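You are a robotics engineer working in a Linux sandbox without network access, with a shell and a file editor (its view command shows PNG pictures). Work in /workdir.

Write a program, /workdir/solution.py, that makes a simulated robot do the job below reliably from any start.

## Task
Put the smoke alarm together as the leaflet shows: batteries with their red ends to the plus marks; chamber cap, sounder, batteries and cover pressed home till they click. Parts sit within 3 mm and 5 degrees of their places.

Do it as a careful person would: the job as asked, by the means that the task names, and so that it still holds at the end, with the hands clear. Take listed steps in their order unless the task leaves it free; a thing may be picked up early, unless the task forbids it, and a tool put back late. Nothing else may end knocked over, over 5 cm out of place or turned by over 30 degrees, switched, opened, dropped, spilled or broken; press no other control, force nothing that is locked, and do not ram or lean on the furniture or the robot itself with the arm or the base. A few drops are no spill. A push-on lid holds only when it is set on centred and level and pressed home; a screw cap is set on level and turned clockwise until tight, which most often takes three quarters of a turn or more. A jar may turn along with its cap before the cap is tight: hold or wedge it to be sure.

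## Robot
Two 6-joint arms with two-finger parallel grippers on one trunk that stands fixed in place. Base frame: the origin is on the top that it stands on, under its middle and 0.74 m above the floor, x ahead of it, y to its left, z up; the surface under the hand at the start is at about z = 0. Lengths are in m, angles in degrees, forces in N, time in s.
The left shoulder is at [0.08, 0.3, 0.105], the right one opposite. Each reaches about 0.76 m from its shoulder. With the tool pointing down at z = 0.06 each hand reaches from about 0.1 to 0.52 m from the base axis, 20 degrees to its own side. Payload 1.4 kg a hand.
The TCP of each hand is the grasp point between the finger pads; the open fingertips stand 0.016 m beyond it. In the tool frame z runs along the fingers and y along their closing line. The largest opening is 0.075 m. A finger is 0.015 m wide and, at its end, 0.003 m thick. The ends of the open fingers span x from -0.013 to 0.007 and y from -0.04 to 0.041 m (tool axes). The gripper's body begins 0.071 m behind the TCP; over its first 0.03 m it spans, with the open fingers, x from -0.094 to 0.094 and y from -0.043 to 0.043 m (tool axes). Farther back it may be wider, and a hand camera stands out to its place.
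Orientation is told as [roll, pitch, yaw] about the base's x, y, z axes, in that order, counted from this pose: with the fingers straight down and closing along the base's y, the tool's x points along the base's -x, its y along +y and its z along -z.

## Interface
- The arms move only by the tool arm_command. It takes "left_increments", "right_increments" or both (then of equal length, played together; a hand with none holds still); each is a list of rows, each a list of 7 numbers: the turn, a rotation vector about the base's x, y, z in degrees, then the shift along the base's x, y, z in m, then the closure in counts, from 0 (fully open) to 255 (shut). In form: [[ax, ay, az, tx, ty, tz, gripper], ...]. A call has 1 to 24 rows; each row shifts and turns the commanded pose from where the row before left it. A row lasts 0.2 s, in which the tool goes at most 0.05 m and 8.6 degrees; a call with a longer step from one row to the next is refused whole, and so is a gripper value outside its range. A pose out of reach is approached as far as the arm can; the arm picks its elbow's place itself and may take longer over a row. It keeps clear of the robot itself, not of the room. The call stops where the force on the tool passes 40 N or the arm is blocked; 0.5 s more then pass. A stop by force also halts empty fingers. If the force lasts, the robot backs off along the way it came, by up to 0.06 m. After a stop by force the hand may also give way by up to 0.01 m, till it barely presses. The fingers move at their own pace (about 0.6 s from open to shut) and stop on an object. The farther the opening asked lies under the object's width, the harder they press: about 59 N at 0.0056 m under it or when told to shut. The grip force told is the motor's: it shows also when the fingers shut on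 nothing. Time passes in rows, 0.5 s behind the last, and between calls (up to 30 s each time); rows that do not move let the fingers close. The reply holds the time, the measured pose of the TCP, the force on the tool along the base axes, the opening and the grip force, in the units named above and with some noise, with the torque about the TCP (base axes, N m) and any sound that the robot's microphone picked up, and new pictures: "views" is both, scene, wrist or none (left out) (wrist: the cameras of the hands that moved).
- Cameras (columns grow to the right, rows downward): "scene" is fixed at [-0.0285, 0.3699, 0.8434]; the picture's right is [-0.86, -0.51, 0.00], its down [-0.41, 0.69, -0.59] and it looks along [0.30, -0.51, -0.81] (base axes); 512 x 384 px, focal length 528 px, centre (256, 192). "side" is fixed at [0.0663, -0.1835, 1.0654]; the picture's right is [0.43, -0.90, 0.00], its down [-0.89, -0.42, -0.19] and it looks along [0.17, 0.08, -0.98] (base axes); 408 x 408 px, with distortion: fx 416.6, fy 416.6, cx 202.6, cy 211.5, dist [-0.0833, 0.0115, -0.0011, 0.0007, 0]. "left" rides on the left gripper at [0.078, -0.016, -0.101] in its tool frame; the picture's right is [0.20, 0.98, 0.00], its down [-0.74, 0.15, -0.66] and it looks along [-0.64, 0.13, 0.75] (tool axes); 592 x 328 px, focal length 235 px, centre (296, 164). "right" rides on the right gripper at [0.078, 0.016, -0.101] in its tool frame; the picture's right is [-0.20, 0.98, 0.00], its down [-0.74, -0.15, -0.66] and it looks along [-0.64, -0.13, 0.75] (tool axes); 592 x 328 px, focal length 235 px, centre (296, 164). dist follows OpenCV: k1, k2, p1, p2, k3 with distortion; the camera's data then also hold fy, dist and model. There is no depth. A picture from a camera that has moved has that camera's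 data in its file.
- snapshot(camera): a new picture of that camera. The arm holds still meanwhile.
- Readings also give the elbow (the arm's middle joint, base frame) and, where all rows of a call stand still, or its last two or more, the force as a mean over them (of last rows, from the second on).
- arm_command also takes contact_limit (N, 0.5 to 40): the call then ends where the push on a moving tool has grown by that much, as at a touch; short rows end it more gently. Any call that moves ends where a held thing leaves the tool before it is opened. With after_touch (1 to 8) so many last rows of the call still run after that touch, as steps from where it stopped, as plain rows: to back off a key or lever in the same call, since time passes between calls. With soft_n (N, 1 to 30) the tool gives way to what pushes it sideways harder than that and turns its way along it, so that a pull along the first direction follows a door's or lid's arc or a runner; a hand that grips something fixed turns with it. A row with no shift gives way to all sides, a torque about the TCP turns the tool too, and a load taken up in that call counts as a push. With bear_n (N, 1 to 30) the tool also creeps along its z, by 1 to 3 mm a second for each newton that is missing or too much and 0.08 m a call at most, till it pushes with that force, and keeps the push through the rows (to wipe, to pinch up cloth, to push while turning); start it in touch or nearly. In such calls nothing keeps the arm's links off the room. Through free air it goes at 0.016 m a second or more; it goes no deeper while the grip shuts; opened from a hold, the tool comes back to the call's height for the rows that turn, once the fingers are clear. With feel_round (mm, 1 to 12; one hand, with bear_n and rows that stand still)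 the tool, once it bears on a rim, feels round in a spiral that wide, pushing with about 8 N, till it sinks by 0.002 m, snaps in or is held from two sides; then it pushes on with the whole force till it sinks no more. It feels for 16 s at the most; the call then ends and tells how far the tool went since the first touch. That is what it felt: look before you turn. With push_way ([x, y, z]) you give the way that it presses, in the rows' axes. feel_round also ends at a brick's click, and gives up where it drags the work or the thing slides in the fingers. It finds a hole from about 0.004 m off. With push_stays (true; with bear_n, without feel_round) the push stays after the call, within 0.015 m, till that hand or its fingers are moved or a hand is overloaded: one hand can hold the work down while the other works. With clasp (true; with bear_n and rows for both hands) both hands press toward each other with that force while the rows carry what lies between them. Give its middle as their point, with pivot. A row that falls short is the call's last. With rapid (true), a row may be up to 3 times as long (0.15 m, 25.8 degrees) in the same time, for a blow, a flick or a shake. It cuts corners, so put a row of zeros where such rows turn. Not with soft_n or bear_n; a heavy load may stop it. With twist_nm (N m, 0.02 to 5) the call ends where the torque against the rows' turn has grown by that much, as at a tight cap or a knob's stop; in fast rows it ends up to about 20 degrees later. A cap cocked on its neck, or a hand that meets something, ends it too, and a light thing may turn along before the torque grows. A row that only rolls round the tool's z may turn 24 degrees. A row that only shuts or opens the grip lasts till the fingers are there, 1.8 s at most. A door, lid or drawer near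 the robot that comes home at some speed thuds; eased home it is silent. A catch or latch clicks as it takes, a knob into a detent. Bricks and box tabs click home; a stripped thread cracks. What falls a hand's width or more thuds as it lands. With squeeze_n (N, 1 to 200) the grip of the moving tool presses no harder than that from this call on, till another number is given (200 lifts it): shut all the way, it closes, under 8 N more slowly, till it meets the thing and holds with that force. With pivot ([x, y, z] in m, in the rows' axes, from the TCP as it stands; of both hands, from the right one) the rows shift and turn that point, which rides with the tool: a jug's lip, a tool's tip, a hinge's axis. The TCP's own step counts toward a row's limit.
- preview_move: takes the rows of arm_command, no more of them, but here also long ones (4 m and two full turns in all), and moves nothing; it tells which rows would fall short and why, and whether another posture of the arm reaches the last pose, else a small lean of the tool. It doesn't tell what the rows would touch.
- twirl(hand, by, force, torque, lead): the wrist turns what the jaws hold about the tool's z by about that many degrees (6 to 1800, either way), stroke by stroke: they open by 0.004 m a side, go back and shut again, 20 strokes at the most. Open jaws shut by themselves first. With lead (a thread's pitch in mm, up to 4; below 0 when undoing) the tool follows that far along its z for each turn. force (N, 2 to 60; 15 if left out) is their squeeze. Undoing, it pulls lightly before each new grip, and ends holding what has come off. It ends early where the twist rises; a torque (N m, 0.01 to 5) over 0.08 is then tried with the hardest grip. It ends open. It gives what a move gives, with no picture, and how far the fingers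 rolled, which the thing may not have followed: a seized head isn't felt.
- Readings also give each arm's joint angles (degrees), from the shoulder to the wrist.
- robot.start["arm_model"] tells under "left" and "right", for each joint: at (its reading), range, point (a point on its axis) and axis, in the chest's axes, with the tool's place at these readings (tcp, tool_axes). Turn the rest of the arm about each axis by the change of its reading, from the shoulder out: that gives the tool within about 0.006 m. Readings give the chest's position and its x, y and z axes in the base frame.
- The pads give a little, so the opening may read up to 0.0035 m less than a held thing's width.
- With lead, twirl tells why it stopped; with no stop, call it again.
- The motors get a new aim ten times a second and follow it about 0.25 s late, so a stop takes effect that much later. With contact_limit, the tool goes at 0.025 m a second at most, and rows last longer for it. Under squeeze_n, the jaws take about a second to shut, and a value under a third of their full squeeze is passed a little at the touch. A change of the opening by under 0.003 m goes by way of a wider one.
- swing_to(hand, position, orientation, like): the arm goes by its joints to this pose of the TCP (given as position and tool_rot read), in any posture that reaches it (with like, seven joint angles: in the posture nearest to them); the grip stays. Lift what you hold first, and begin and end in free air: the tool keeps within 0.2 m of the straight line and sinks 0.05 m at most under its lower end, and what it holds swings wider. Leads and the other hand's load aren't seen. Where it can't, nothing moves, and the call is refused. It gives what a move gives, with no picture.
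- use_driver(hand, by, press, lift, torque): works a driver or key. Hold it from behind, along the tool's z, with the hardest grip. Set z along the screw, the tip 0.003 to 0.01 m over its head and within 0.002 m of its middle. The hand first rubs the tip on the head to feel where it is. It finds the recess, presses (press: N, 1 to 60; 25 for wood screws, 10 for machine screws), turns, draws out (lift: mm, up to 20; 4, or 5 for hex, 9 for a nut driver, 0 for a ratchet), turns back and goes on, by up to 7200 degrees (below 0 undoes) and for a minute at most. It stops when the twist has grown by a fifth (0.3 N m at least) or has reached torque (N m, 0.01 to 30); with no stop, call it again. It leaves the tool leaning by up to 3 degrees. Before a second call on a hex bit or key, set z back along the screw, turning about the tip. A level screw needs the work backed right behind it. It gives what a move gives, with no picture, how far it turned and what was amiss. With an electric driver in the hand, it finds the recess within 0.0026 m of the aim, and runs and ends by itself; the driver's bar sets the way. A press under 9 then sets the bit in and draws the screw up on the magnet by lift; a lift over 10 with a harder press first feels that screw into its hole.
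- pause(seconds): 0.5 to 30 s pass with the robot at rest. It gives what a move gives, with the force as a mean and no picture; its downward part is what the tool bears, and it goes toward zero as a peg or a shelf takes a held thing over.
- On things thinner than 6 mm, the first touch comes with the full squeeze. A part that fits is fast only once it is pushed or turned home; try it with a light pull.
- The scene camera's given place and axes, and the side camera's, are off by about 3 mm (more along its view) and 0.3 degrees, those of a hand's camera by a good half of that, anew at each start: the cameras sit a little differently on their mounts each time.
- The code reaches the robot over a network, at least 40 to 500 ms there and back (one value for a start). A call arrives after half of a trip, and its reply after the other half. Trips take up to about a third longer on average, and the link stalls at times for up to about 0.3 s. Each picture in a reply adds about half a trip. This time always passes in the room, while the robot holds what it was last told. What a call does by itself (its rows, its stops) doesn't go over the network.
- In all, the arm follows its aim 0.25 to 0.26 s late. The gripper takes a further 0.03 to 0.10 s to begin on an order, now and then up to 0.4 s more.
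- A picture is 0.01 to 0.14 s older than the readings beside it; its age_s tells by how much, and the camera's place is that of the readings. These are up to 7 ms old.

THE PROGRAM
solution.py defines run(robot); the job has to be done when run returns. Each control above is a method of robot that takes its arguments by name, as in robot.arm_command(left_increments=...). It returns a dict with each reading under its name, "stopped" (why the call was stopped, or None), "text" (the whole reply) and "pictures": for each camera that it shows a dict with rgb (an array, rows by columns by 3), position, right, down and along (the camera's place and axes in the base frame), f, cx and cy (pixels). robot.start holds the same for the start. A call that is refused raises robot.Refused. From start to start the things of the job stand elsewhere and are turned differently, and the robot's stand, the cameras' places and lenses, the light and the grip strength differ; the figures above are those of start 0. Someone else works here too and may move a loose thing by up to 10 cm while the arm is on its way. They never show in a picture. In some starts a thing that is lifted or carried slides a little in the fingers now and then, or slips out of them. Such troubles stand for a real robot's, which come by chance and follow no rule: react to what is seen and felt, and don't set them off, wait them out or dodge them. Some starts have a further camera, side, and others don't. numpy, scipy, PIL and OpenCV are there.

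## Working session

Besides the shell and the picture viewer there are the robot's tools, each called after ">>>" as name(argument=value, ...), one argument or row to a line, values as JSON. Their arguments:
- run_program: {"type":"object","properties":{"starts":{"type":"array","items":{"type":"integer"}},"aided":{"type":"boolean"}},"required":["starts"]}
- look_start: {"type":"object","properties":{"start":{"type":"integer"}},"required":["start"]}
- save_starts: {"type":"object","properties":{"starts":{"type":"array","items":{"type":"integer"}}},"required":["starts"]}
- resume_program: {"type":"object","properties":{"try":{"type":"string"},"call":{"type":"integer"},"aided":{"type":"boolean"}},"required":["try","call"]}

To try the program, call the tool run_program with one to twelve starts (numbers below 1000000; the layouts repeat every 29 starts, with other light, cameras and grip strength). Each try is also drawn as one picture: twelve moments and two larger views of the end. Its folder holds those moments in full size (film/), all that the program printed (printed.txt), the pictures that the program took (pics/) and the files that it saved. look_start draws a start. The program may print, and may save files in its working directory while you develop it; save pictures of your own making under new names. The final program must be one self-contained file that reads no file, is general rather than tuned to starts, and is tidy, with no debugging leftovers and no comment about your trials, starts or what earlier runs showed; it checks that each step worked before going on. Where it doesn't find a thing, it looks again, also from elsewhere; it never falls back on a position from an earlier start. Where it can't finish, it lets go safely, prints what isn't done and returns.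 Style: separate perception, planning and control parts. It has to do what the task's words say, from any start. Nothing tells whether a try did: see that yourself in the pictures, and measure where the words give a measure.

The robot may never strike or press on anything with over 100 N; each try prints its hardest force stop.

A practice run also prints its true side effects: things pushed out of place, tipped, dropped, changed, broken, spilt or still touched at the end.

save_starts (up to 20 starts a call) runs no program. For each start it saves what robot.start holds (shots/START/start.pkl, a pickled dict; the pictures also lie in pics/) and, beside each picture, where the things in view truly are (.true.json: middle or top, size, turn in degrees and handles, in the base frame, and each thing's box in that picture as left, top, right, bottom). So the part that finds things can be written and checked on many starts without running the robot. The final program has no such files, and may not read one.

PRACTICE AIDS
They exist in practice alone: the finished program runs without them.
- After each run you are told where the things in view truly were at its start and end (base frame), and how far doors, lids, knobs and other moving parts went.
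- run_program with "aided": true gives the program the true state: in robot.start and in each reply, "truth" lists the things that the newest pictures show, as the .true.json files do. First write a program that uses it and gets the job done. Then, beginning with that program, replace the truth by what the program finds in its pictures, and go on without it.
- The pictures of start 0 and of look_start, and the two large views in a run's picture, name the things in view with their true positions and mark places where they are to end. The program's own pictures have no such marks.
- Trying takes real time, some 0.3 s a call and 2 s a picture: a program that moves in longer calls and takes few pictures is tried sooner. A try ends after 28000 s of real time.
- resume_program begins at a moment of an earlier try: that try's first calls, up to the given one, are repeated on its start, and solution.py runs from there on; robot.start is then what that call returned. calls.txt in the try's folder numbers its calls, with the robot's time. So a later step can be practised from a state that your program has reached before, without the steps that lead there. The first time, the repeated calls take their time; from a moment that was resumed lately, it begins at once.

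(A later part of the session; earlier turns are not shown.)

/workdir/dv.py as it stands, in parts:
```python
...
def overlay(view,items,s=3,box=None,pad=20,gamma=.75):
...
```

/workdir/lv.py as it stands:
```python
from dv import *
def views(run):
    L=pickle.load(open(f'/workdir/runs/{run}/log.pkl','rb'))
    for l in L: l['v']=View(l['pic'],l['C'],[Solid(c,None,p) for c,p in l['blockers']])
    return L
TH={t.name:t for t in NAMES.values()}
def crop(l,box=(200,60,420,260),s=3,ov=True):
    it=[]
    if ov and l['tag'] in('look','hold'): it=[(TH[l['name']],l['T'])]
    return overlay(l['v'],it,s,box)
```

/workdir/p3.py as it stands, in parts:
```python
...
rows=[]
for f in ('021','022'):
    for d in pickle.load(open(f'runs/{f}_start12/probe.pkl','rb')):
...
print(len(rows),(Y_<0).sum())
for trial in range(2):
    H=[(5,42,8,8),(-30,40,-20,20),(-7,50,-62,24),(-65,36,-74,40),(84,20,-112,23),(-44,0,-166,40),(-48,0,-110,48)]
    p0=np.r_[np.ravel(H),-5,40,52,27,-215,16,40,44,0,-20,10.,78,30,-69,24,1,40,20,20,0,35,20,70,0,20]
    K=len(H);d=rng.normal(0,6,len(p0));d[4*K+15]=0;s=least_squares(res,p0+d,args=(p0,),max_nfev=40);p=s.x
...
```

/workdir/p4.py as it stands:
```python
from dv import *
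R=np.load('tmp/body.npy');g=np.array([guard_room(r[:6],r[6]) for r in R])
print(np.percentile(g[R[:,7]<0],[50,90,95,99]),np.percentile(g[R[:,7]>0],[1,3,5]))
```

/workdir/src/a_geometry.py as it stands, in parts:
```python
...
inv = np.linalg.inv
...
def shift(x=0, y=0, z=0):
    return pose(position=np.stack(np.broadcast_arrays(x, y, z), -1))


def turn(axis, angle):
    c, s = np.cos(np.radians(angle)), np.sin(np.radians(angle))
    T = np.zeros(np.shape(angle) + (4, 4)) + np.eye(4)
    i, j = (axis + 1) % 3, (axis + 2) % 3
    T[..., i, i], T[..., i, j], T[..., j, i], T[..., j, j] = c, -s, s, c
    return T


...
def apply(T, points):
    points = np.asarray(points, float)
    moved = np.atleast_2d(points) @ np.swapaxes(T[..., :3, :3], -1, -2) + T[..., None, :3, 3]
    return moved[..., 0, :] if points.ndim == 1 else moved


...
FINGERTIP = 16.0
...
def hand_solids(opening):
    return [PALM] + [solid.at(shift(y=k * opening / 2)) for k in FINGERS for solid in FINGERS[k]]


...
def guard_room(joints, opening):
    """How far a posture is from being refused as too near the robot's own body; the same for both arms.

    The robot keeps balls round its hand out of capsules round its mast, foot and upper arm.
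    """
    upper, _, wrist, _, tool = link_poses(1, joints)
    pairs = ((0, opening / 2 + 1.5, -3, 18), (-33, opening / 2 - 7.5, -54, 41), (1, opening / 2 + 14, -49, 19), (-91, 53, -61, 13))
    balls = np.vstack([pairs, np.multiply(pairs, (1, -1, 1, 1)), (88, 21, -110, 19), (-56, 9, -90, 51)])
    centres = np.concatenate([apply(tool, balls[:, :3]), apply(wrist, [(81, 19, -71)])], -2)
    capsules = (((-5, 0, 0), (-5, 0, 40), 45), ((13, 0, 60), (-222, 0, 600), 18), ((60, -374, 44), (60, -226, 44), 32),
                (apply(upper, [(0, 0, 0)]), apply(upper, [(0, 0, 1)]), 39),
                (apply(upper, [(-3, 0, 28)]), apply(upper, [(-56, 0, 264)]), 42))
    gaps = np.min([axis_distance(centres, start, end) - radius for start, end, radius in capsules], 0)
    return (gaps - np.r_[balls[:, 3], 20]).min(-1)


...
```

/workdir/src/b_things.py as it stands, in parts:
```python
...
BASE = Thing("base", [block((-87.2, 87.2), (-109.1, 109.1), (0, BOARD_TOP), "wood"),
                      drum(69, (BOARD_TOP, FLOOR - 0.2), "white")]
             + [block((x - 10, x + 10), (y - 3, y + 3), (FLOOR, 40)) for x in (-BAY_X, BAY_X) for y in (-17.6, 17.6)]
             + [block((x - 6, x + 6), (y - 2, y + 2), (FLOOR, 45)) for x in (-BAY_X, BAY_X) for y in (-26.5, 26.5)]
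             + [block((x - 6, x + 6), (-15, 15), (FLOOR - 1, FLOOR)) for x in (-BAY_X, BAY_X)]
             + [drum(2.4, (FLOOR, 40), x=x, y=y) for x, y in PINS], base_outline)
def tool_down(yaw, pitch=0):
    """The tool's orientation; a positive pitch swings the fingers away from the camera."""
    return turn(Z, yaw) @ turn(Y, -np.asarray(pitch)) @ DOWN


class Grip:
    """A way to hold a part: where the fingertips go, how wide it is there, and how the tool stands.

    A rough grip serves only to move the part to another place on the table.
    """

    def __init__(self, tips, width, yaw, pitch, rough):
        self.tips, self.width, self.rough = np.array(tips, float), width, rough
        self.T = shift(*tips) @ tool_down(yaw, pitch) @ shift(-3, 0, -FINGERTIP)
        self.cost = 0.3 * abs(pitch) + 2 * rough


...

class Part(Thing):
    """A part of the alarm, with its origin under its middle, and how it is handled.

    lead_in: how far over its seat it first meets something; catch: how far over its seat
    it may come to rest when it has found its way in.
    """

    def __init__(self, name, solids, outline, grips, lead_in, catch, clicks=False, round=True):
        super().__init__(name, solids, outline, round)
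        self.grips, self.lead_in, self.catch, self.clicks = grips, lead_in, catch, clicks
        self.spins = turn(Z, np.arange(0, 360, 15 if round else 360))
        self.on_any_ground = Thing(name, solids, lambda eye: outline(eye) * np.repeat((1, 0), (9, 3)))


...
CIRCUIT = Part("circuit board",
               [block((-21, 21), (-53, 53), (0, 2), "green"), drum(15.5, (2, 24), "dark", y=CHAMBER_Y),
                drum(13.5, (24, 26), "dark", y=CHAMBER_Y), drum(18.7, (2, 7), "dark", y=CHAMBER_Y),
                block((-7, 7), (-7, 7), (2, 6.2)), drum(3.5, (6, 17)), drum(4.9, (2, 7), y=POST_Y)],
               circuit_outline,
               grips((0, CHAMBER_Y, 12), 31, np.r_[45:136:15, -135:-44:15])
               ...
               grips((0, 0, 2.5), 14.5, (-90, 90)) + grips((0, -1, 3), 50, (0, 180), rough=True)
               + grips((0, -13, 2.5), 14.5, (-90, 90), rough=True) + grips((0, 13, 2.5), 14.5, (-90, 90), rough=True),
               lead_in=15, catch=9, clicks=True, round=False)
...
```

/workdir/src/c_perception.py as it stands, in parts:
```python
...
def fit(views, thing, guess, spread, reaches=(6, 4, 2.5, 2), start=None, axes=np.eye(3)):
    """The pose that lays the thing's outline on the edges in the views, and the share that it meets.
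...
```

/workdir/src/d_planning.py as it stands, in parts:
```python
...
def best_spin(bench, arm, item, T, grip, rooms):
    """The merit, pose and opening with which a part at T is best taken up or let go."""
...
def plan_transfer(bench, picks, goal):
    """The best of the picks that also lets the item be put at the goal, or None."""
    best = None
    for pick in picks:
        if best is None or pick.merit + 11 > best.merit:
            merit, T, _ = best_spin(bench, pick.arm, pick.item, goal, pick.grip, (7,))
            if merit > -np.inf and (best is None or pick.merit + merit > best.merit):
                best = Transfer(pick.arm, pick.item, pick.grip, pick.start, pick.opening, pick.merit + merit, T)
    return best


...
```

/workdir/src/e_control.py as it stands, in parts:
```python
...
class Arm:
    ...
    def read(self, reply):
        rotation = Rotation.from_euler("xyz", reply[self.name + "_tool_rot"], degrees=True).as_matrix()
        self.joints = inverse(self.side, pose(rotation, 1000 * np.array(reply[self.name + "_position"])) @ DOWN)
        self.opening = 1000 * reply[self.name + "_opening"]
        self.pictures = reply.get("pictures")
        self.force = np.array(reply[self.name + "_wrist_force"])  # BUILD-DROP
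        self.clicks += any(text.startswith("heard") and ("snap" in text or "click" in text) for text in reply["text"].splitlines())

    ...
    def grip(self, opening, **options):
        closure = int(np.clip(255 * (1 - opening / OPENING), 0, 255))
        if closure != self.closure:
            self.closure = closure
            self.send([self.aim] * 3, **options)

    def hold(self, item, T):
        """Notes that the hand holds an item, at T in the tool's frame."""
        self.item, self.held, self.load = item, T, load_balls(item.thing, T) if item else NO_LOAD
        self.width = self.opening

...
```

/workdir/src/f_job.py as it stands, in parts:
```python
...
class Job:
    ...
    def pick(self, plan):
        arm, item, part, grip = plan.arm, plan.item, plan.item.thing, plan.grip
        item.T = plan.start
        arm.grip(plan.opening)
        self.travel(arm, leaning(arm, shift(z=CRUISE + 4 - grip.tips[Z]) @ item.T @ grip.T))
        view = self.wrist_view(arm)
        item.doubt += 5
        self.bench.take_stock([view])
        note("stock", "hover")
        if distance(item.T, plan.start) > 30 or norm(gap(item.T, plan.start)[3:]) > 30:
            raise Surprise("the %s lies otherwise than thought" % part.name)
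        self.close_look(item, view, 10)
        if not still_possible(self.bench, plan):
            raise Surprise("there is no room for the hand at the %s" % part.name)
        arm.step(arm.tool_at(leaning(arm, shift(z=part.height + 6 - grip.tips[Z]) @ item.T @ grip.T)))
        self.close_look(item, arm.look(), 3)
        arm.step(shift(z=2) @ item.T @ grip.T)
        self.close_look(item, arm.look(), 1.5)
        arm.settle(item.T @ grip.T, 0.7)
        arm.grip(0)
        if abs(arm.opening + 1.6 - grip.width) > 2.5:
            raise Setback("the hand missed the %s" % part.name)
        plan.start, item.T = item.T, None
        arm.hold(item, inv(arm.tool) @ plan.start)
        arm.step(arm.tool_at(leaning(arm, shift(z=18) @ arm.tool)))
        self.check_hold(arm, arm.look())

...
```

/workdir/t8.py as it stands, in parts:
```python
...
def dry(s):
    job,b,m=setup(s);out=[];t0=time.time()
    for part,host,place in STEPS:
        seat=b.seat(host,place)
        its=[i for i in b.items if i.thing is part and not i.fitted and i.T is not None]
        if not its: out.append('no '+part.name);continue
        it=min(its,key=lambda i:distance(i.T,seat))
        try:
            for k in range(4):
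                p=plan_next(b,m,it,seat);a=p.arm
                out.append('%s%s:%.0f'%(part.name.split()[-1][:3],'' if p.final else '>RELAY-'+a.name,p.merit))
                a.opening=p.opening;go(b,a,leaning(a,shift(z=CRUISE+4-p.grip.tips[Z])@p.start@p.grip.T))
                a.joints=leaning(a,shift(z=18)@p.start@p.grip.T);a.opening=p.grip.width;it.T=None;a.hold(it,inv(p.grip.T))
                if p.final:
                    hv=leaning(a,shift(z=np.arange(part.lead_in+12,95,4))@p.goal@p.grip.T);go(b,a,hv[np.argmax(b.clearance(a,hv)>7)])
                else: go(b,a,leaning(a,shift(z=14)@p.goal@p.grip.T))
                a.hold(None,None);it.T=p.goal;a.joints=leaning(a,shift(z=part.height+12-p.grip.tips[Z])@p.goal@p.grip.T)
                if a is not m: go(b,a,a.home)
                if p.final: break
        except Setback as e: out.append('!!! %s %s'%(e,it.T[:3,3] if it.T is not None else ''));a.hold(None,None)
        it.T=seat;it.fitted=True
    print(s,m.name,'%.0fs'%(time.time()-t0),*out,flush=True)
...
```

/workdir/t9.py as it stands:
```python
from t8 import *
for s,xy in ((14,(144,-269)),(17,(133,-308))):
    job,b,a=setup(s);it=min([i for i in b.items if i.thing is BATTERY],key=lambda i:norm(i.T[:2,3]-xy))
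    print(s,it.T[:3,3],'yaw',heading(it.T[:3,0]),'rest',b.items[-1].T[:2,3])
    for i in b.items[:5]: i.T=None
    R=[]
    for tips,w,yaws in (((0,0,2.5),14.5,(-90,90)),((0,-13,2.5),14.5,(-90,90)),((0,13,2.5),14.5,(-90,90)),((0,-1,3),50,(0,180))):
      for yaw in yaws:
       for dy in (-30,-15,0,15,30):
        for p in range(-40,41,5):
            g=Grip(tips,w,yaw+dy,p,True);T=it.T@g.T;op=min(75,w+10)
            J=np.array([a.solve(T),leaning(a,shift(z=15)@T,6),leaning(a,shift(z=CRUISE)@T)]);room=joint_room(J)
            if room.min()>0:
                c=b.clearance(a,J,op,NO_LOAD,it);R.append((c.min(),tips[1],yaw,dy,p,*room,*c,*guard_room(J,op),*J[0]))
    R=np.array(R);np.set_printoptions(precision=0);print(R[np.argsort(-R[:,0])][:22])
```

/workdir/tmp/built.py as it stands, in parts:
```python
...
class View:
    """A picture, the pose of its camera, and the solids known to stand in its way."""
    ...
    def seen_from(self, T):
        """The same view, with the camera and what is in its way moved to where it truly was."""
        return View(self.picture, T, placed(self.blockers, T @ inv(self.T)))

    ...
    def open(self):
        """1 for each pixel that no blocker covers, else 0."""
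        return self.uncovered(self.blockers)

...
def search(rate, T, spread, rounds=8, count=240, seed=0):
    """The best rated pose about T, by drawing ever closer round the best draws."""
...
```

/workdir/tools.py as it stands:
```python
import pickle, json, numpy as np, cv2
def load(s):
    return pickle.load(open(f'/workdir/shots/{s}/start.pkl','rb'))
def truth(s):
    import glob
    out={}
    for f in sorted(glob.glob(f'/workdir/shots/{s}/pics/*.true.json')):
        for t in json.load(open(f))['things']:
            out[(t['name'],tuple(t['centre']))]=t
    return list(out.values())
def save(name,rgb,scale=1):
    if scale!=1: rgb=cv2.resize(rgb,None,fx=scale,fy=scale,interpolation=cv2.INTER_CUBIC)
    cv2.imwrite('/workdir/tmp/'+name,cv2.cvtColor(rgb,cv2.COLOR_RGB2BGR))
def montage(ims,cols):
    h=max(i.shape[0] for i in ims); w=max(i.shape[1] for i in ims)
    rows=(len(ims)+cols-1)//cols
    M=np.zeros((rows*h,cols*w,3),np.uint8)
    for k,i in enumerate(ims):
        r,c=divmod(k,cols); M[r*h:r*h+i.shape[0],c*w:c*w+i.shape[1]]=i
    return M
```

>>> run_program(
  starts=[12],
  aided=true,
)

```text
start 12: the program ran to its end; ended at 76 s after 424 calls; force stops 0; side effects: none; picture: runs/023_start12/film.png
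truly, at the start (base frame, m): circuit board middle [0.189, 0.034, 0.013], turned -156.0 degrees; insect screen middle [0.046, -0.175, 0.005], turned -90.0 degrees; red test plunger middle [0.101, -0.063, 0.022], turned 109.0 degrees; chamber cap middle [0.329, 0.036, 0.006], turned -162.0 degrees; sounder middle [0.082, 0.09, 0.008], turned 163.0 degrees; blue battery middle [0.242, -0.445, 0.007], turned 151.0 degrees; blue battery middle [0.304, -0.337, 0.007], turned -52.0 degrees; alarm cover middle [0.296, -0.591, 0.027], turned 160.0 degrees; leaflet middle [0.519, -0.107, 0.133], turned -88.0 degrees; battery rest middle [0.165, -0.375, 0.006], turned -90.0 degrees
truly, at the end (base frame, m): circuit board middle [0.189, 0.034, 0.013], turned -156.0 degrees; insect screen middle [0.046, -0.175, 0.005], turned -90.0 degrees; red test plunger middle [0.101, -0.063, 0.022], turned 109.0 degrees; chamber cap middle [0.329, 0.036, 0.006], turned -162.0 degrees; sounder middle [0.082, 0.09, 0.008], turned 163.0 degrees; blue battery middle [0.242, -0.445, 0.007], turned 151.0 degrees; blue battery middle [0.304, -0.337, 0.007], turned -52.0 degrees; alarm cover middle [0.296, -0.591, 0.027], turned 160.0 degrees; battery rest middle [0.165, -0.375, 0.006], turned -90.0 degrees; leaflet middle [0.519, -0.107, 0.133], turned -88.0 degrees
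```

```bash
cd /workdir; cat > p5.py <<'EOF'
from dv import *
import re
D=pickle.load(open('runs/023_start12/probe.pkl','rb'))
B=[];F=[]
for side,Q,r,o,b,z,yaw,pitch in D:
    if r.startswith('every'): F.append(guard_room(Q[-1],o));continue
    m=re.search(r"\(row (\d+): (.*?);",r);k=int(m[1])
    F.append(guard_room(Q[k-1],o));B.append((guard_room(Q[k],o),'body' in m[2],o,b,z,yaw,pitch,*Q[k]))
B=np.array(B);print(len(B),np.percentile(B[:,0],[50,90,95,99]),np.percentile(F,[1,5,25,50]));np.set_printoptions(precision=0);print(B[np.argsort(-B[:,0])][:20])
EOF
python3 p5.py
```

```text
416 [-1.7   7.17  9.97 12.51] [-13.11  -7.58   1.08   4.5 ]
[[ 14.   1.  25.   0.  18. 300.  29.  22. -42. 156.  62. 119.  81.]
 [ 14.   1.  25.  80.  75. 336.  29.  91. -53. 147.  61. 106.  31.]
 [ 13.   1.  55.   0.  18. 326.  10.  -4. -38. 153.  56.  95.  29.]
 [ 13.   1.  55.  45.  18. 327.  11.  42. -39. 154.  56.  96.  30.]
 [ 13.   1.  25. -45.  18.  48.  20. -51. -44. 155.  57.  74. -52.]
 [ 12.   1.  25.  45.  18. 319.  24.  56. -48. 157.  56. 109.  50.]
 [ 12.   1.  25.   0.  40. 335.  18.   2. -41. 150.  55.  98.  26.]
 [ 12.   1.  25.   0.  40.  46.  20.  -5. -42. 150.  60.  75. -49.]
 [ 12.   1.  55.   0.  18. 296.  15.   0. -36. 152.  57. 103.  63.]
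 [ 12.   1.  55.  45.  40. 334.  30.  57. -53. 155.  55. 108.  35.]
 [ 11.   1.  25.   0.  18. 282. -16. -37. -19. 150.  61.  80.  40.]
 [ 11.   1.  25.   0.  18. 277. -18. -41. -18. 151.  61.  78.  41.]
 [ 11.   1.  25.  45.  18. 265. -10.   8. -29. 153.  61.  81.  58.]
 [ 11.   1.  55.   0.  18. 287.  16.   1. -35. 152.  59. 105.  73.]
 [ 11.   1.  25. -45.  18. 285.  32. -19. -33. 153.  67. 121. 103.]
 [ 11.   1.  25.   0.  18. 329.  15.   0. -42. 155.  54.  98.  30.]
 [ 11.   1.  25.  45.  18. 266.  -8.  11. -30. 153.  61.  83.  60.]
 [ 11.   1.  25.  45.  18. 327.  16.  46. -45. 156.  56.  99.  33.]
 [ 10.   1.  25. -45.  18.  43.  21. -53. -46. 156.  56.  74. -49.]
 [ 10.   1.  25.  45.  18. 297.  -6.  21. -26. 150.  60.  86.  39.]]
```

```bash
cd /workdir; python3 - <<'EOF'
s=open('p3.py').read()
s=s.replace("('021','022')","('021','022','023')").replace("range(2)","range(1)")
s=s.replace("H=[(5,42,8,8),(-30,40,-20,20),(-7,50,-62,24),(-65,36,-74,40),(84,20,-112,23),(-44,0,-166,40),(-48,0,-110,48)]","H=[(0,39,-3,18),(-33,30,-54,41),(1,51,-49,19),(-91,53,-61,13),(88,21,-110,19),(60,10,-110,25),(-56,9,-90,51)]")
s=s.replace("-5,40,52,27,-215,16,40,44,0,-20,10.,78,30,-69,24,1,40,20,20,0,35,20,70,0,20]","-5,40,45,13,-222,18,40,26,-3,-40,28.,81,19,-71,20,1,42,19,2,0,39,2,73,44,31]")
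open('p3.py','w').write(s)
EOF
export OMP_NUM_THREADS=1 OPENBLAS_NUM_THREADS=1; python3 p3.py 0 > tmp/o0 & python3 p3.py 1 > tmp/o1; wait; cat tmp/o0 tmp/o1
```

```text
4405 1245
508.7003915248075 
 [[  -1.   39.   -4.   21.]
 [ -50.   34.  -61.   41.]
 [  -3.   50.  -58.   26.]
 [-102.   53.  -65.    6.]
 [  94.   21. -109.   18.]
 [  68.   16. -138.   24.]
 [ -53.    0.  -79.   52.]] [  -3.9   37.3   42.7   13.7 -238.2   17.3   40.    22.4  -13.7  -48.3    2.4   81.9   20.   -74.7   20.7    0.9   48.4   -8.6  -27.3   -4.7   42.4  -20.5   72.9   43.9   30. ]
blocked [-13.77  -3.19   1.41   3.01   6.22  13.13] free [-13.91  -5.49  -4.3   -1.55  -0.57]
[((3, 4), 213), ((3, 9), 132), ((5, 7), 110), ((3, 2), 100), ((5, 0), 68), ((5, 9), 57), ((5, 8), 41), ((5, 2), 35), ((1, 1), 33), ((3, 1), 31), ((5, 1), 31), ((1, 3), 30), ((1, 6), 29), ((3, 6), 29), ((3, 7), 28), ((0, 0), 28), ((1, 4), 27), ((1, 11), 26), ((3, 8), 21), ((4, 4), 21), ((1, 0), 18), ((3, 0), 18), ((1, 2), 17), ((0, 3), 14), ((0, 1), 10), ((1, 10), 10), ((5, 4), 10), ((0, 7), 9), ((5, 3), 8), ((1, 8), 6), ((0, 6), 6), ((4, 5), 6), ((1, 7), 4), ((0, 10), 4), ((3, 10), 3), ((1, 5), 2), ((3, 3), 2), ((5, 10), 2), ((3, 5), 2), ((4, 7), 1), ((0, 4), 1), ((0, 11), 1), ((5, 6), 1)]
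4405 1245
507.7989884686379 
 [[  -1.   39.   -4.   18.]
 [ -44.   25.  -67.   48.]
 [  -3.   50.  -60.   24.]
 [ -99.   53.  -67.    5.]
 [  88.   21. -114.   19.]
 [  61.   12. -113.   17.]
 [ -63.    7.  -87.   41.]] [  -5.    38.6   46.4   14.7 -225.8   19.    43.5   26.8   -2.3  -50.    28.3   80.6   15.7  -75.8   19.8    0.9   42.7   10.4   -3.    -3.3   47.6    3.    72.5   44.7   32.9]
blocked [-13.82  -3.21   1.54   3.12   6.33  12.65] free [-14.1   -5.88  -3.62  -1.35  -0.47]
[((3, 4), 184), ((4, 9), 121), ((5, 7), 112), ((4, 2), 91), ((5, 0), 67), ((5, 9), 57), ((4, 4), 45), ((4, 1), 45), ((5, 8), 44), ((1, 1), 37), ((5, 2), 35), ((5, 1), 33), ((4, 7), 32), ((4, 8), 31), ((1, 3), 30), ((1, 4), 29), ((1, 11), 28), ((0, 0), 28), ((1, 6), 22), ((4, 0), 16), ((1, 0), 15), ((1, 2), 15), ((0, 3), 12), ((4, 5), 12), ((0, 1), 11), ((1, 8), 10), ((1, 10), 10), ((0, 7), 9), ((5, 3), 9), ((5, 4), 9), ((3, 2), 8), ((0, 6), 8), ((1, 7), 4), ((0, 10), 4), ((4, 10), 4), ((4, 6), 4), ((5, 10), 4), ((4, 3), 2), ((3, 5), 2), ((0, 2), 1), ((3, 9), 1), ((3, 1), 1), ((0, 4), 1), ((3, 8), 1), ((0, 11), 1)]
```

```bash
cd /workdir; python3 - <<'EOF'
p='src/a_geometry.py';s=open(p).read()
a=s.index("    pairs = ((0, opening");b=s.index("    gaps = np.min([axis_distance")
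s=s[:a]+'''    half = opening / 2
    pairs = ((-1, half + 1.5, -4, 18), (-44, half - 12.5, -67, 48), (-3, half + 12.5, -60, 24), (-99, 53, -67, 5))
    balls = np.vstack([pairs, np.multiply(pairs, (1, -1, 1, 1)), (88, 21, -114, 19), (-63, 7, -87, 41)])
    centres = np.concatenate([apply(tool, balls[:, :3]), apply(wrist, [(81, 16, -76)])], -2)
    capsules = (((-5, 0, 0), (-5, 0, 39), 46), ((15, 0, 60), (-226, 0, 600), 19),
                ((60, -372, 45), (60, -228, 45), 33), ((60, -300, 101), (60, -300, 103), 56),
                (apply(upper, [(-2, 0, 28)]), apply(upper, [(-50, 0, 264)]), 43))
'''+s[b:]
open(p,'w').write(s)
EOF
python3 p4.py
export OMP_NUM_THREADS=1 OPENBLAS_NUM_THREADS=1; python3 t8.py 6 10 12 14 16 7 > tmp/o0 2>&1 & python3 t8.py 17 18 27 28 23 > tmp/o1 2>&1; wait; cat tmp/o0 tmp/o1 | sort -n; python3 t9.py | cut -c1-150 | grep -A8 yaw
```

```text
[-3.04  2.2   3.68  6.89] [-4.33 -1.26 -0.3 ]
6 left 8s boa:21 scr:18 cap:18 sou:18 plu:21 bat:10 bat:19 cov>RELAY-right:22 cov:21
7 left 15s boa:20 scr:18 cap:10 sou:18 plu:21 bat>RELAY-left:23 bat:18 bat:11 cov>RELAY-right:22 cov:21
10 left 7s boa:21 scr:18 cap:18 sou:15 plu:21 bat:15 bat:18 cov:16
12 right 8s boa:21 scr:15 cap:18 sou:18 plu:22 bat:17 bat:17 cov:22
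14 right 7s boa:21 scr:17 cap:18 sou:19 plu:21 bat:14 bat:13 cov:21
16 right 21s boa>RELAY-left:13 boa:21 scr:18 cap:18 sou>RELAY-left:22 sou:19 plu:21 bat:17 bat:17 cov:21
17 right 9s boa:12 scr:17 cap>RELAY-left:22 cap:18 sou:19 plu:20 bat:17 !!! the battery is out of reach [ 133. -308.    0.] cov:17
18 right 22s boa>RELAY-left:21 boa:21 scr:18 cap:13 sou:17 plu:12 bat:17 bat>RELAY-right:18 bat:17 cov:22
23 right 6s boa:14 scr:11 cap:18 sou:19 plu:21 bat:16 bat:18 cov:21
27 right 11s boa:21 scr:13 cap:17 sou:19 plu:20 bat:17 bat>RELAY-right:20 bat:16 cov:22
28 right 7s boa:21 scr:18 cap:17 sou>RELAY-left:22 sou:19 plu:21 bat:17 bat:17 cov:22
14 [ 144. -269.    0.] yaw 69.0 rest [ 265. -425.]
[[ 12. -13. -90.   0.   0.  26.  27.  16.  12.  23.  34.  10.  13.  19.   4. -27. 149.  57.  90.  25.]
 [ 12. -13. -90. -15.  -5.  27.  25.  14.  12.  21.  32.  15.  12.  17.  -4. -22. 148.  58.  87.  32.]
 [ 12. -13. -90.   0.  -5.  28.  26.  15.  12.  27.  42.  13.  19.  24.   1. -20. 147.  58.  88.  22.]
 [ 12. -13. -90.   0. -10.  29.  25.  14.  12.  27.  44.  16.  20.  27.  -1. -14. 145.  59.  87.  20.]
 [ 12.   0. -90.   0. -10.  28.  24.  13.  12.  24.  29.  16.  13.  16.   1. -17. 147.  60.  86.  22.]
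 [ 12. -13. -90. -30. -10.  27.  24.  13.  12.  16.  26.  12.  10.  14. -13. -20. 148.  59.  84.  37.]
 [ 12. -13. -90. -15. -10.  29.  25.  13.  12.  27.  40.  20.  18.  22.  -7. -16. 146.  59.  85.  29.]
 [ 12. -13. -90. -30. -15.  28.  24.  12.  12.  25.  33.  17.  14.  18. -16. -14. 147.  60.  82.  34.]
--
17 [ 133. -308.    0.] yaw -176.00000000000003 rest [ 265. -375.]
[[ 12.  13.  90.  30. -20.  26.  22.  10.  12.  19.  12.   7.  11.   7. -39.  -7. 145.  62.  84.  16.]
 [ 11.  13.  90.  30. -25.  25.  21.   9.  11.  22.  15.   9.  12.   9. -40.  -1. 142.  63.  84.  14.]
 [ 11.  13.  90.  30. -30.  24.  20.   8.  11.  22.  18.  12.  15.  10. -41.   5. 140.  64.  83.  13.]
 [  9.  13.  90.  30. -15.  27.  22.  11.  11.  14.   9.   7.   9.   6. -38. -14. 147.  61.  85.  18.]
 [  8.  13.  90.  15. -30.  25.  20.   9.  11.  19.   8.  11.  15.   6. -51.   3. 142.  63.  80.  17.]
 [  6.  13.  90.  15. -35.  24.  19.   8.   6.  20.  11.  11.  16.   7. -52.   9. 140.  64.  79.  15.]
 [  6.   0.  90.  30. -35.  23.  19.   8.   6.  18.   8.  16.  18.   6. -40.   9. 140.  65.  81.  14.]
 [  6.  13.  90.  30. -35.  22.  18.   7.   6.  21.  21.  15.  17.  12. -42.  11. 138.  66.  82.  11.]
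```

```bash
cd /workdir; python3 - <<'EOF'
p='src/b_things.py';s=open(p).read()
old=s[s.index("    A rough grip serves only"):s.index("class Part(Thing)")]
new='''    A rough grip serves only to move the part to another place on the table. Fingers that come
    askew swing the part round as they close.
    """

    def __init__(self, tips, width, yaw, pitch, rough, skew):
        self.tips, self.width, self.rough = np.array(tips, float), width, rough
        self.T = shift(*tips) @ tool_down(yaw + skew, pitch) @ shift(-3, 0, -FINGERTIP)
        self.swing = shift(*tips) @ turn(Z, skew) @ shift(*-self.tips)
        self.cost = 0.3 * (abs(pitch) + abs(skew)) + 2 * rough


def grips(tips, width, yaws=(0,), rough=False, skews=(0,)):
    return [Grip(tips, width, yaw, pitch, rough or abs(pitch) > 20, skew)
            for yaw in yaws for skew in skews for pitch in range(-30, 31, 10)]


'''
s=s.replace(old,new)
s=s.replace('''               + grips((0, -13, 2.5), 14.5, (-90, 90), rough=True) + grips((0, 13, 2.5), 14.5, (-90, 90), rough=True),''','''               + [grip for y in (-13, 13) for grip in grips((0, y, 2.5), 14.5, (-90, 90), True, (0, -24, 24))],''')
open(p,'w').write(s)
p='src/d_planning.py';s=open(p).read()
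s=s.replace("best_spin(bench, pick.arm, pick.item, goal, pick.grip, (7,))","best_spin(bench, pick.arm, pick.item, goal @ inv(pick.grip.swing), pick.grip, (7,))")
s=s.replace("pick.opening, pick.merit + merit, T)","pick.opening, pick.merit + merit, T @ pick.grip.swing)")
open(p,'w').write(s)
p='src/f_job.py';s=open(p).read()
s=s.replace("plan.start, item.T = item.T, None","plan.start, item.T = item.T @ grip.swing, None")
open(p,'w').write(s)
s=open('t8.py').read()
s=s.replace("a.hold(it,inv(p.grip.T))","a.hold(it,inv(p.grip.T)@p.grip.swing)").replace("@p.goal@p.grip.T","@p.goal@inv(p.grip.swing)@p.grip.T")
open('t8.py','w').write(s)
EOF
python3 t8.py 17 18 27
cat > v.py <<'EOF'
from lv import *
from d_planning import *
L=views('019_start4');ims=[]
for n in (45,91):
    h=[l for l in L if l['n']==n and l['tag']=='hold'][0];b=[l for l in L if l['n']==n and l['tag']=='bearings'][0]
    v=View(h['pic'],h['mount'],hand_solids(h['opening']))
    ims.append(overlay(v,[(CIRCUIT,h['T'])],3,(100,40,500,320)))
    ims.append(overlay(b['v'].seen_from(b['T']),[(BASE,b['base'])],3,(100,40,500,320)))
save('a.png',montage(ims,2))
EOF
rm -f tmp/a.png; python3 v.py
```

```text
17 right 11s boa:12 scr:17 cap>RELAY-left:22 cap:18 sou:19 plu:20 bat:17 bat>RELAY-right:7 bat:17 cov:17
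18 right 20s boa>RELAY-left:21 boa:21 scr:18 cap:13 sou:17 plu:12 bat:17 bat>RELAY-right:18 bat:17 cov:22
27 right 14s boa:21 scr:13 cap:17 sou:19 plu:20 bat:17 bat>RELAY-right:20 bat:16 cov:22
```

View /workdir/tmp/a.png

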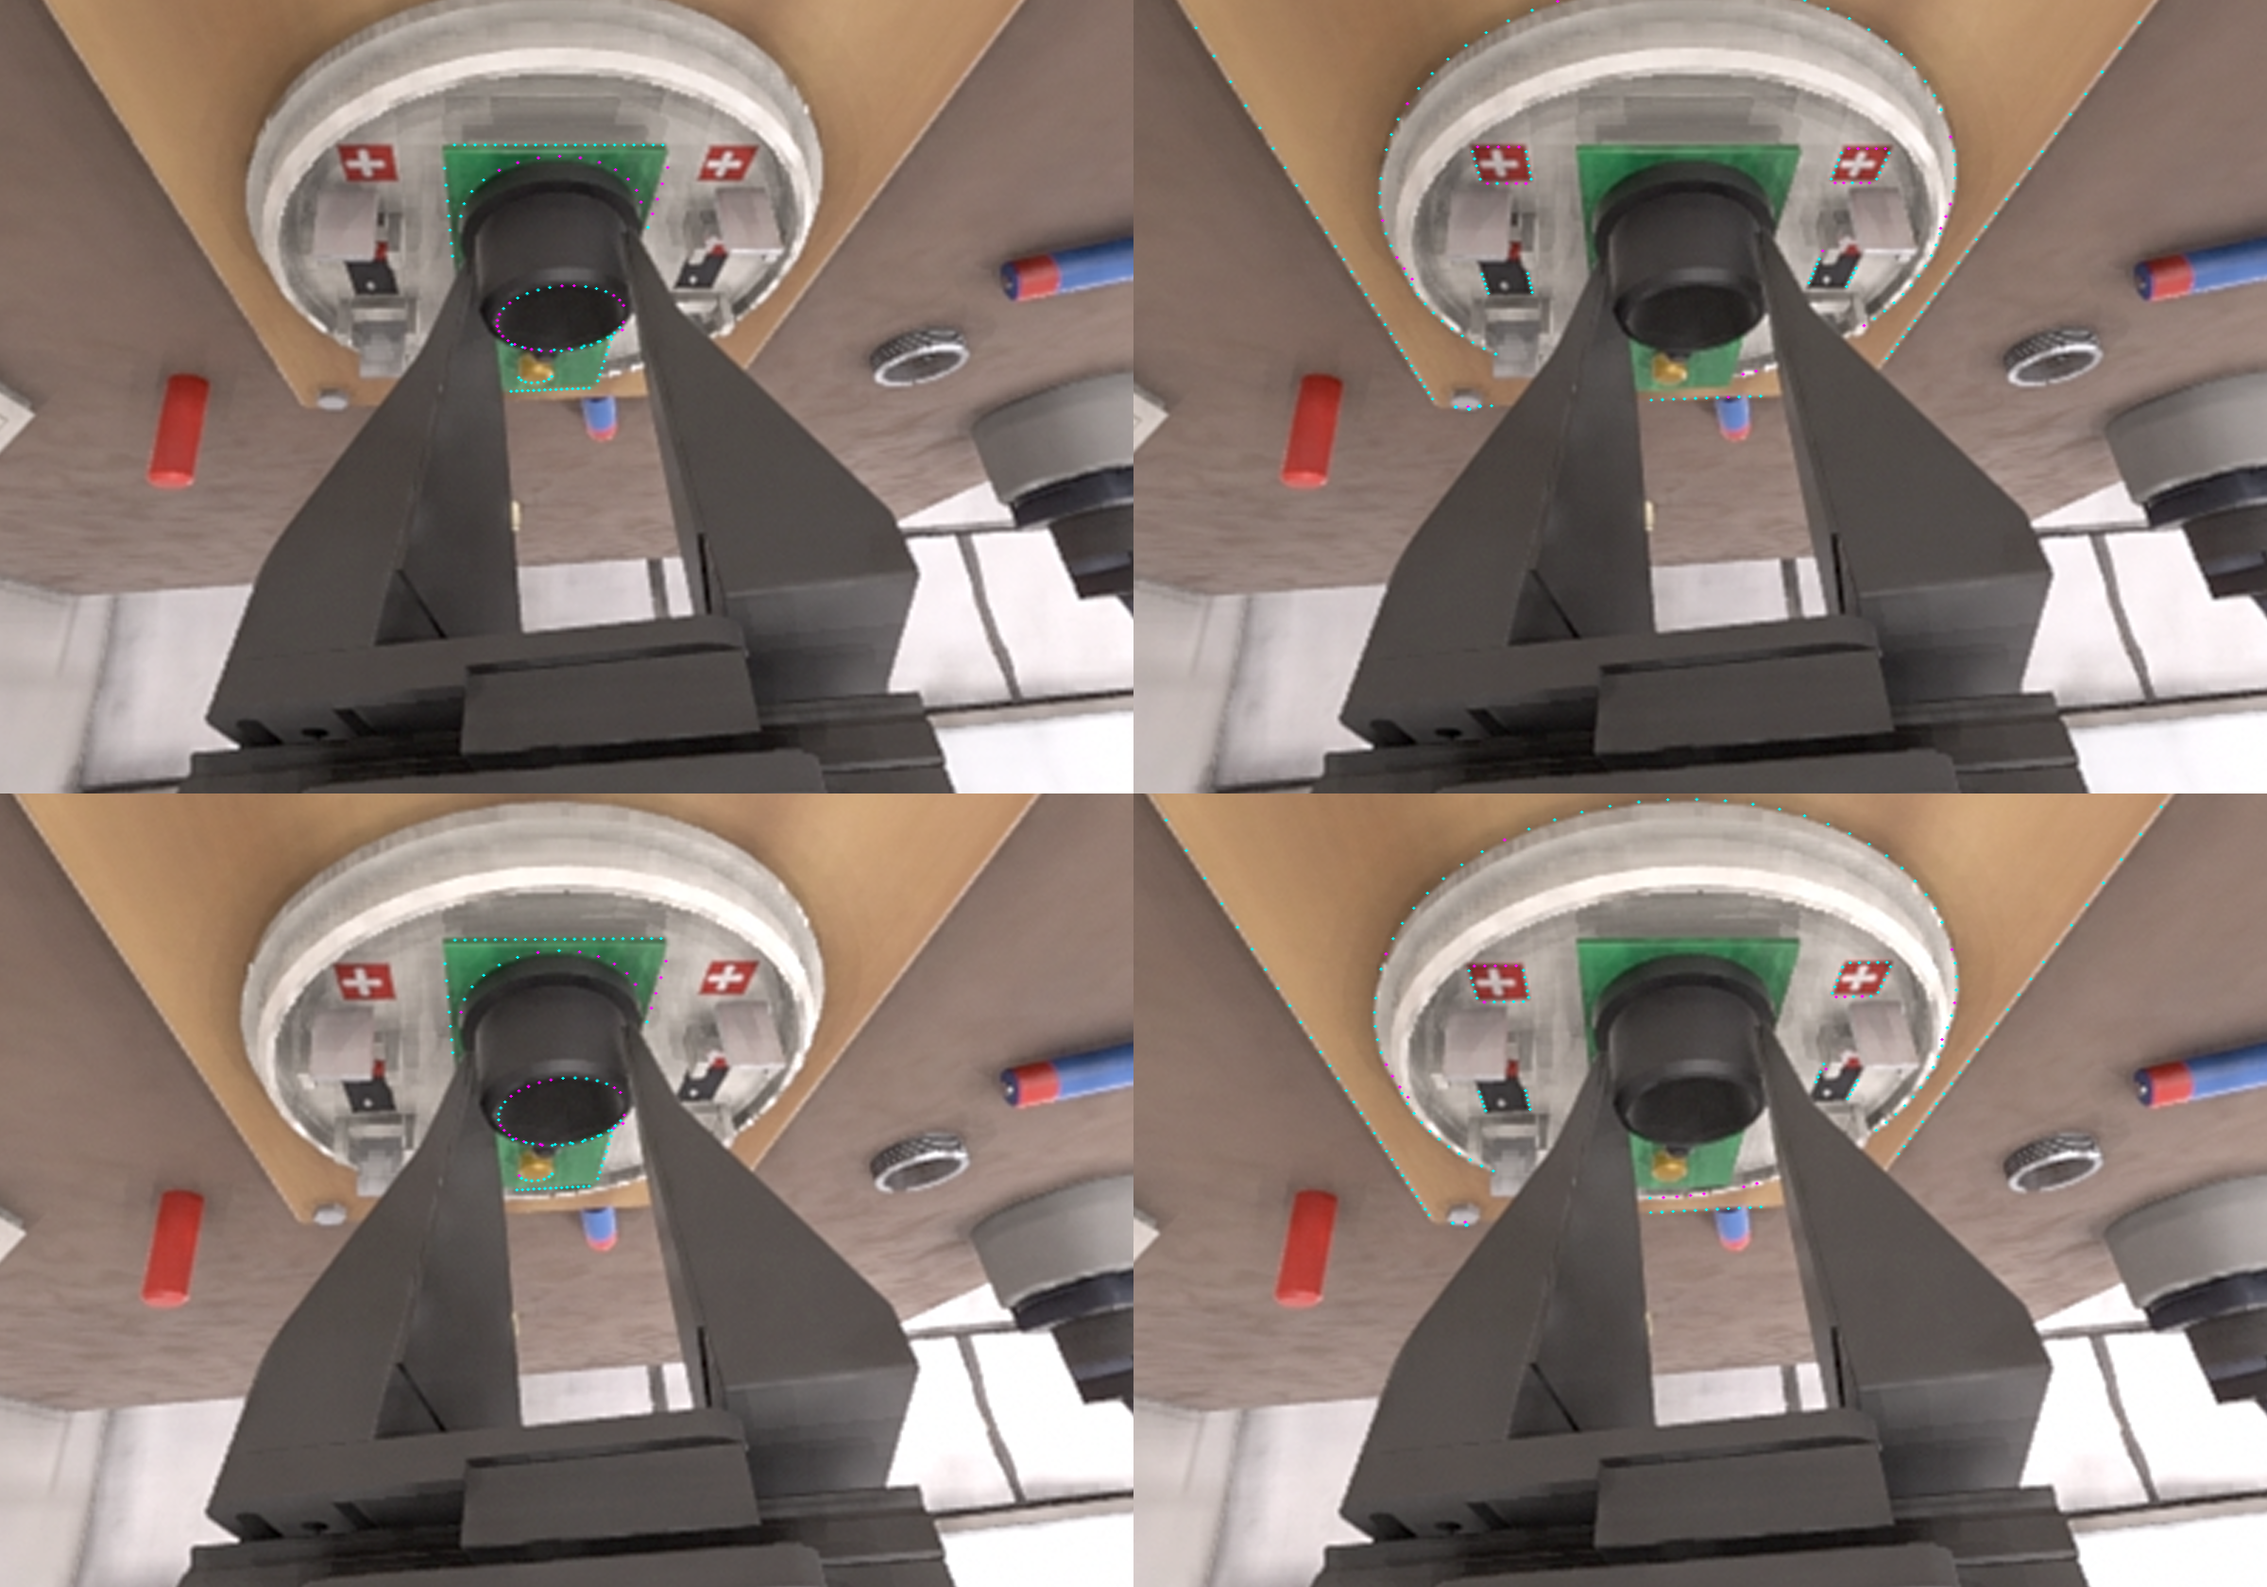

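```bash
cd /workdir; cat > v.py <<'EOF'
from lv import *
from d_planning import *
L=views('019_start4');ims=[]
for l in L:
    if l['name']=='circuit board' and l['tag']=='hold' and l['n']<64:
        v=View(l['pic'],l['mount'],hand_solids(l['opening']))
        print(l['n'],l['T'][:3,3],'%.2f'%l['share'])
        for sp,re in (((3,3,3,1,2,2),(6,4,2.5,2)),((3,3,3,1,2,2),(8,6,4,4,3,3,2,2)),((3,.5,3,.3,1,1.5),(6,4,2.5,2))):
            T,s=fit([v],CIRCUIT,l['T'],sp,re);print('     ',gap(l['T'],T),'%.2f'%s)
        if l['n']==45: ims.append(overlay(v,[(CIRCUIT,T)],6,(220,60,380,200)))
for l in L[:4]:
    if l['tag']=='look':
        T,s=fit([l['v']],CIRCUIT,l['T'],(5,5,5,1,1,2));print(l['n'],l['T'][:3,3],l['share'],gap(l['T'],T),s)
        ims.append(overlay(l['v'],[(CIRCUIT,l['T'])],6,(220,60,380,200)))
save('a.png',montage(ims,2))
EOF
rm -f tmp/a.png; python3 v.py
```

```text
32 [-23.79  -8.64  36.8 ] 0.76
      [ 1.12  0.21 -1.39 -0.11  0.14  0.35] 0.76
      [ 1.17  0.22 -1.45 -0.13  0.15  0.38] 0.75
      [ 1.05  0.17 -1.31 -0.03  0.14  0.3 ] 0.76
34 [-21.51  -8.37  36.89] 0.67
      [ 0.13  0.03 -0.17  0.25  0.13  0.03] 0.69
      [ 0.12  0.04 -0.15  0.16  0.11  0.01] 0.69
      [ 0.14  0.01 -0.17  0.06  0.09  0.02] 0.68
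36 [-21.48  -8.32  36.88] 0.67
      [ 0.04  0.04 -0.09  0.49  0.12  0.01] 0.73
      [-0.01  0.04 -0.03  0.54  0.1   0.01] 0.71
      [ 0.02  0.03 -0.05  0.13  0.03  0.03] 0.69
45 [-21.5   -8.21  36.76] 0.70
      [ 0.02  0.   -0.06  0.33  0.08 -0.04] 0.74
      [ 0.01  0.04 -0.04  0.31  0.08 -0.07] 0.73
      [ 0.05 -0.02 -0.08  0.11  0.04  0.  ] 0.71
47 [-21.66  -8.21  36.89] 0.72
      [-0.12 -0.03  0.16  0.23 -0.02 -0.07] 0.74
      [-0.22 -0.03  0.31  0.23 -0.05 -0.1 ] 0.74
      [-0.13 -0.01  0.18  0.09 -0.03 -0.06] 0.74
54 [-21.58  -8.17  36.87] 0.71
      [ 0.07  0.   -0.1   0.14  0.07 -0.01] 0.70
      [ 0.02  0.02 -0.02  0.09  0.03  0.  ] 0.71
      [ 0.05  0.01 -0.08  0.06  0.04 -0.  ] 0.70
56 [-21.7   -8.27  36.87] 0.73
      [-0.02 -0.04  0.04  0.1   0.01  0.01] 0.73
      [-0.01 -0.02  0.01  0.09  0.01 -0.  ] 0.73
      [ 0.   -0.03  0.01  0.05  0.01  0.04] 0.72
63 [-21.66  -8.19  36.91] 0.71
      [-0.02  0.03  0.02  0.01 -0.01 -0.03] 0.71
      [-0.    0.03 -0.    0.01  0.01 -0.01] 0.71
      [ 0.    0.02 -0.01  0.01  0.01 -0.02] 0.71
19 [472.94  20.51   4.95] 0.9064039408866995 [-0.    0.03 -0.01  0.21 -0.02 -0.04] 0.9014778325123153
21 [473.59  21.33   5.35] 0.8256410256410256 [ 0.01  0.    0.    0.17 -0.05  0.  ] 0.817258883248731
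23 [473.09  20.85   4.83] 0.8586956521739131 [ 0.04 -0.   -0.03 -0.02 -0.01 -0.  ] 0.8478260869565217
```

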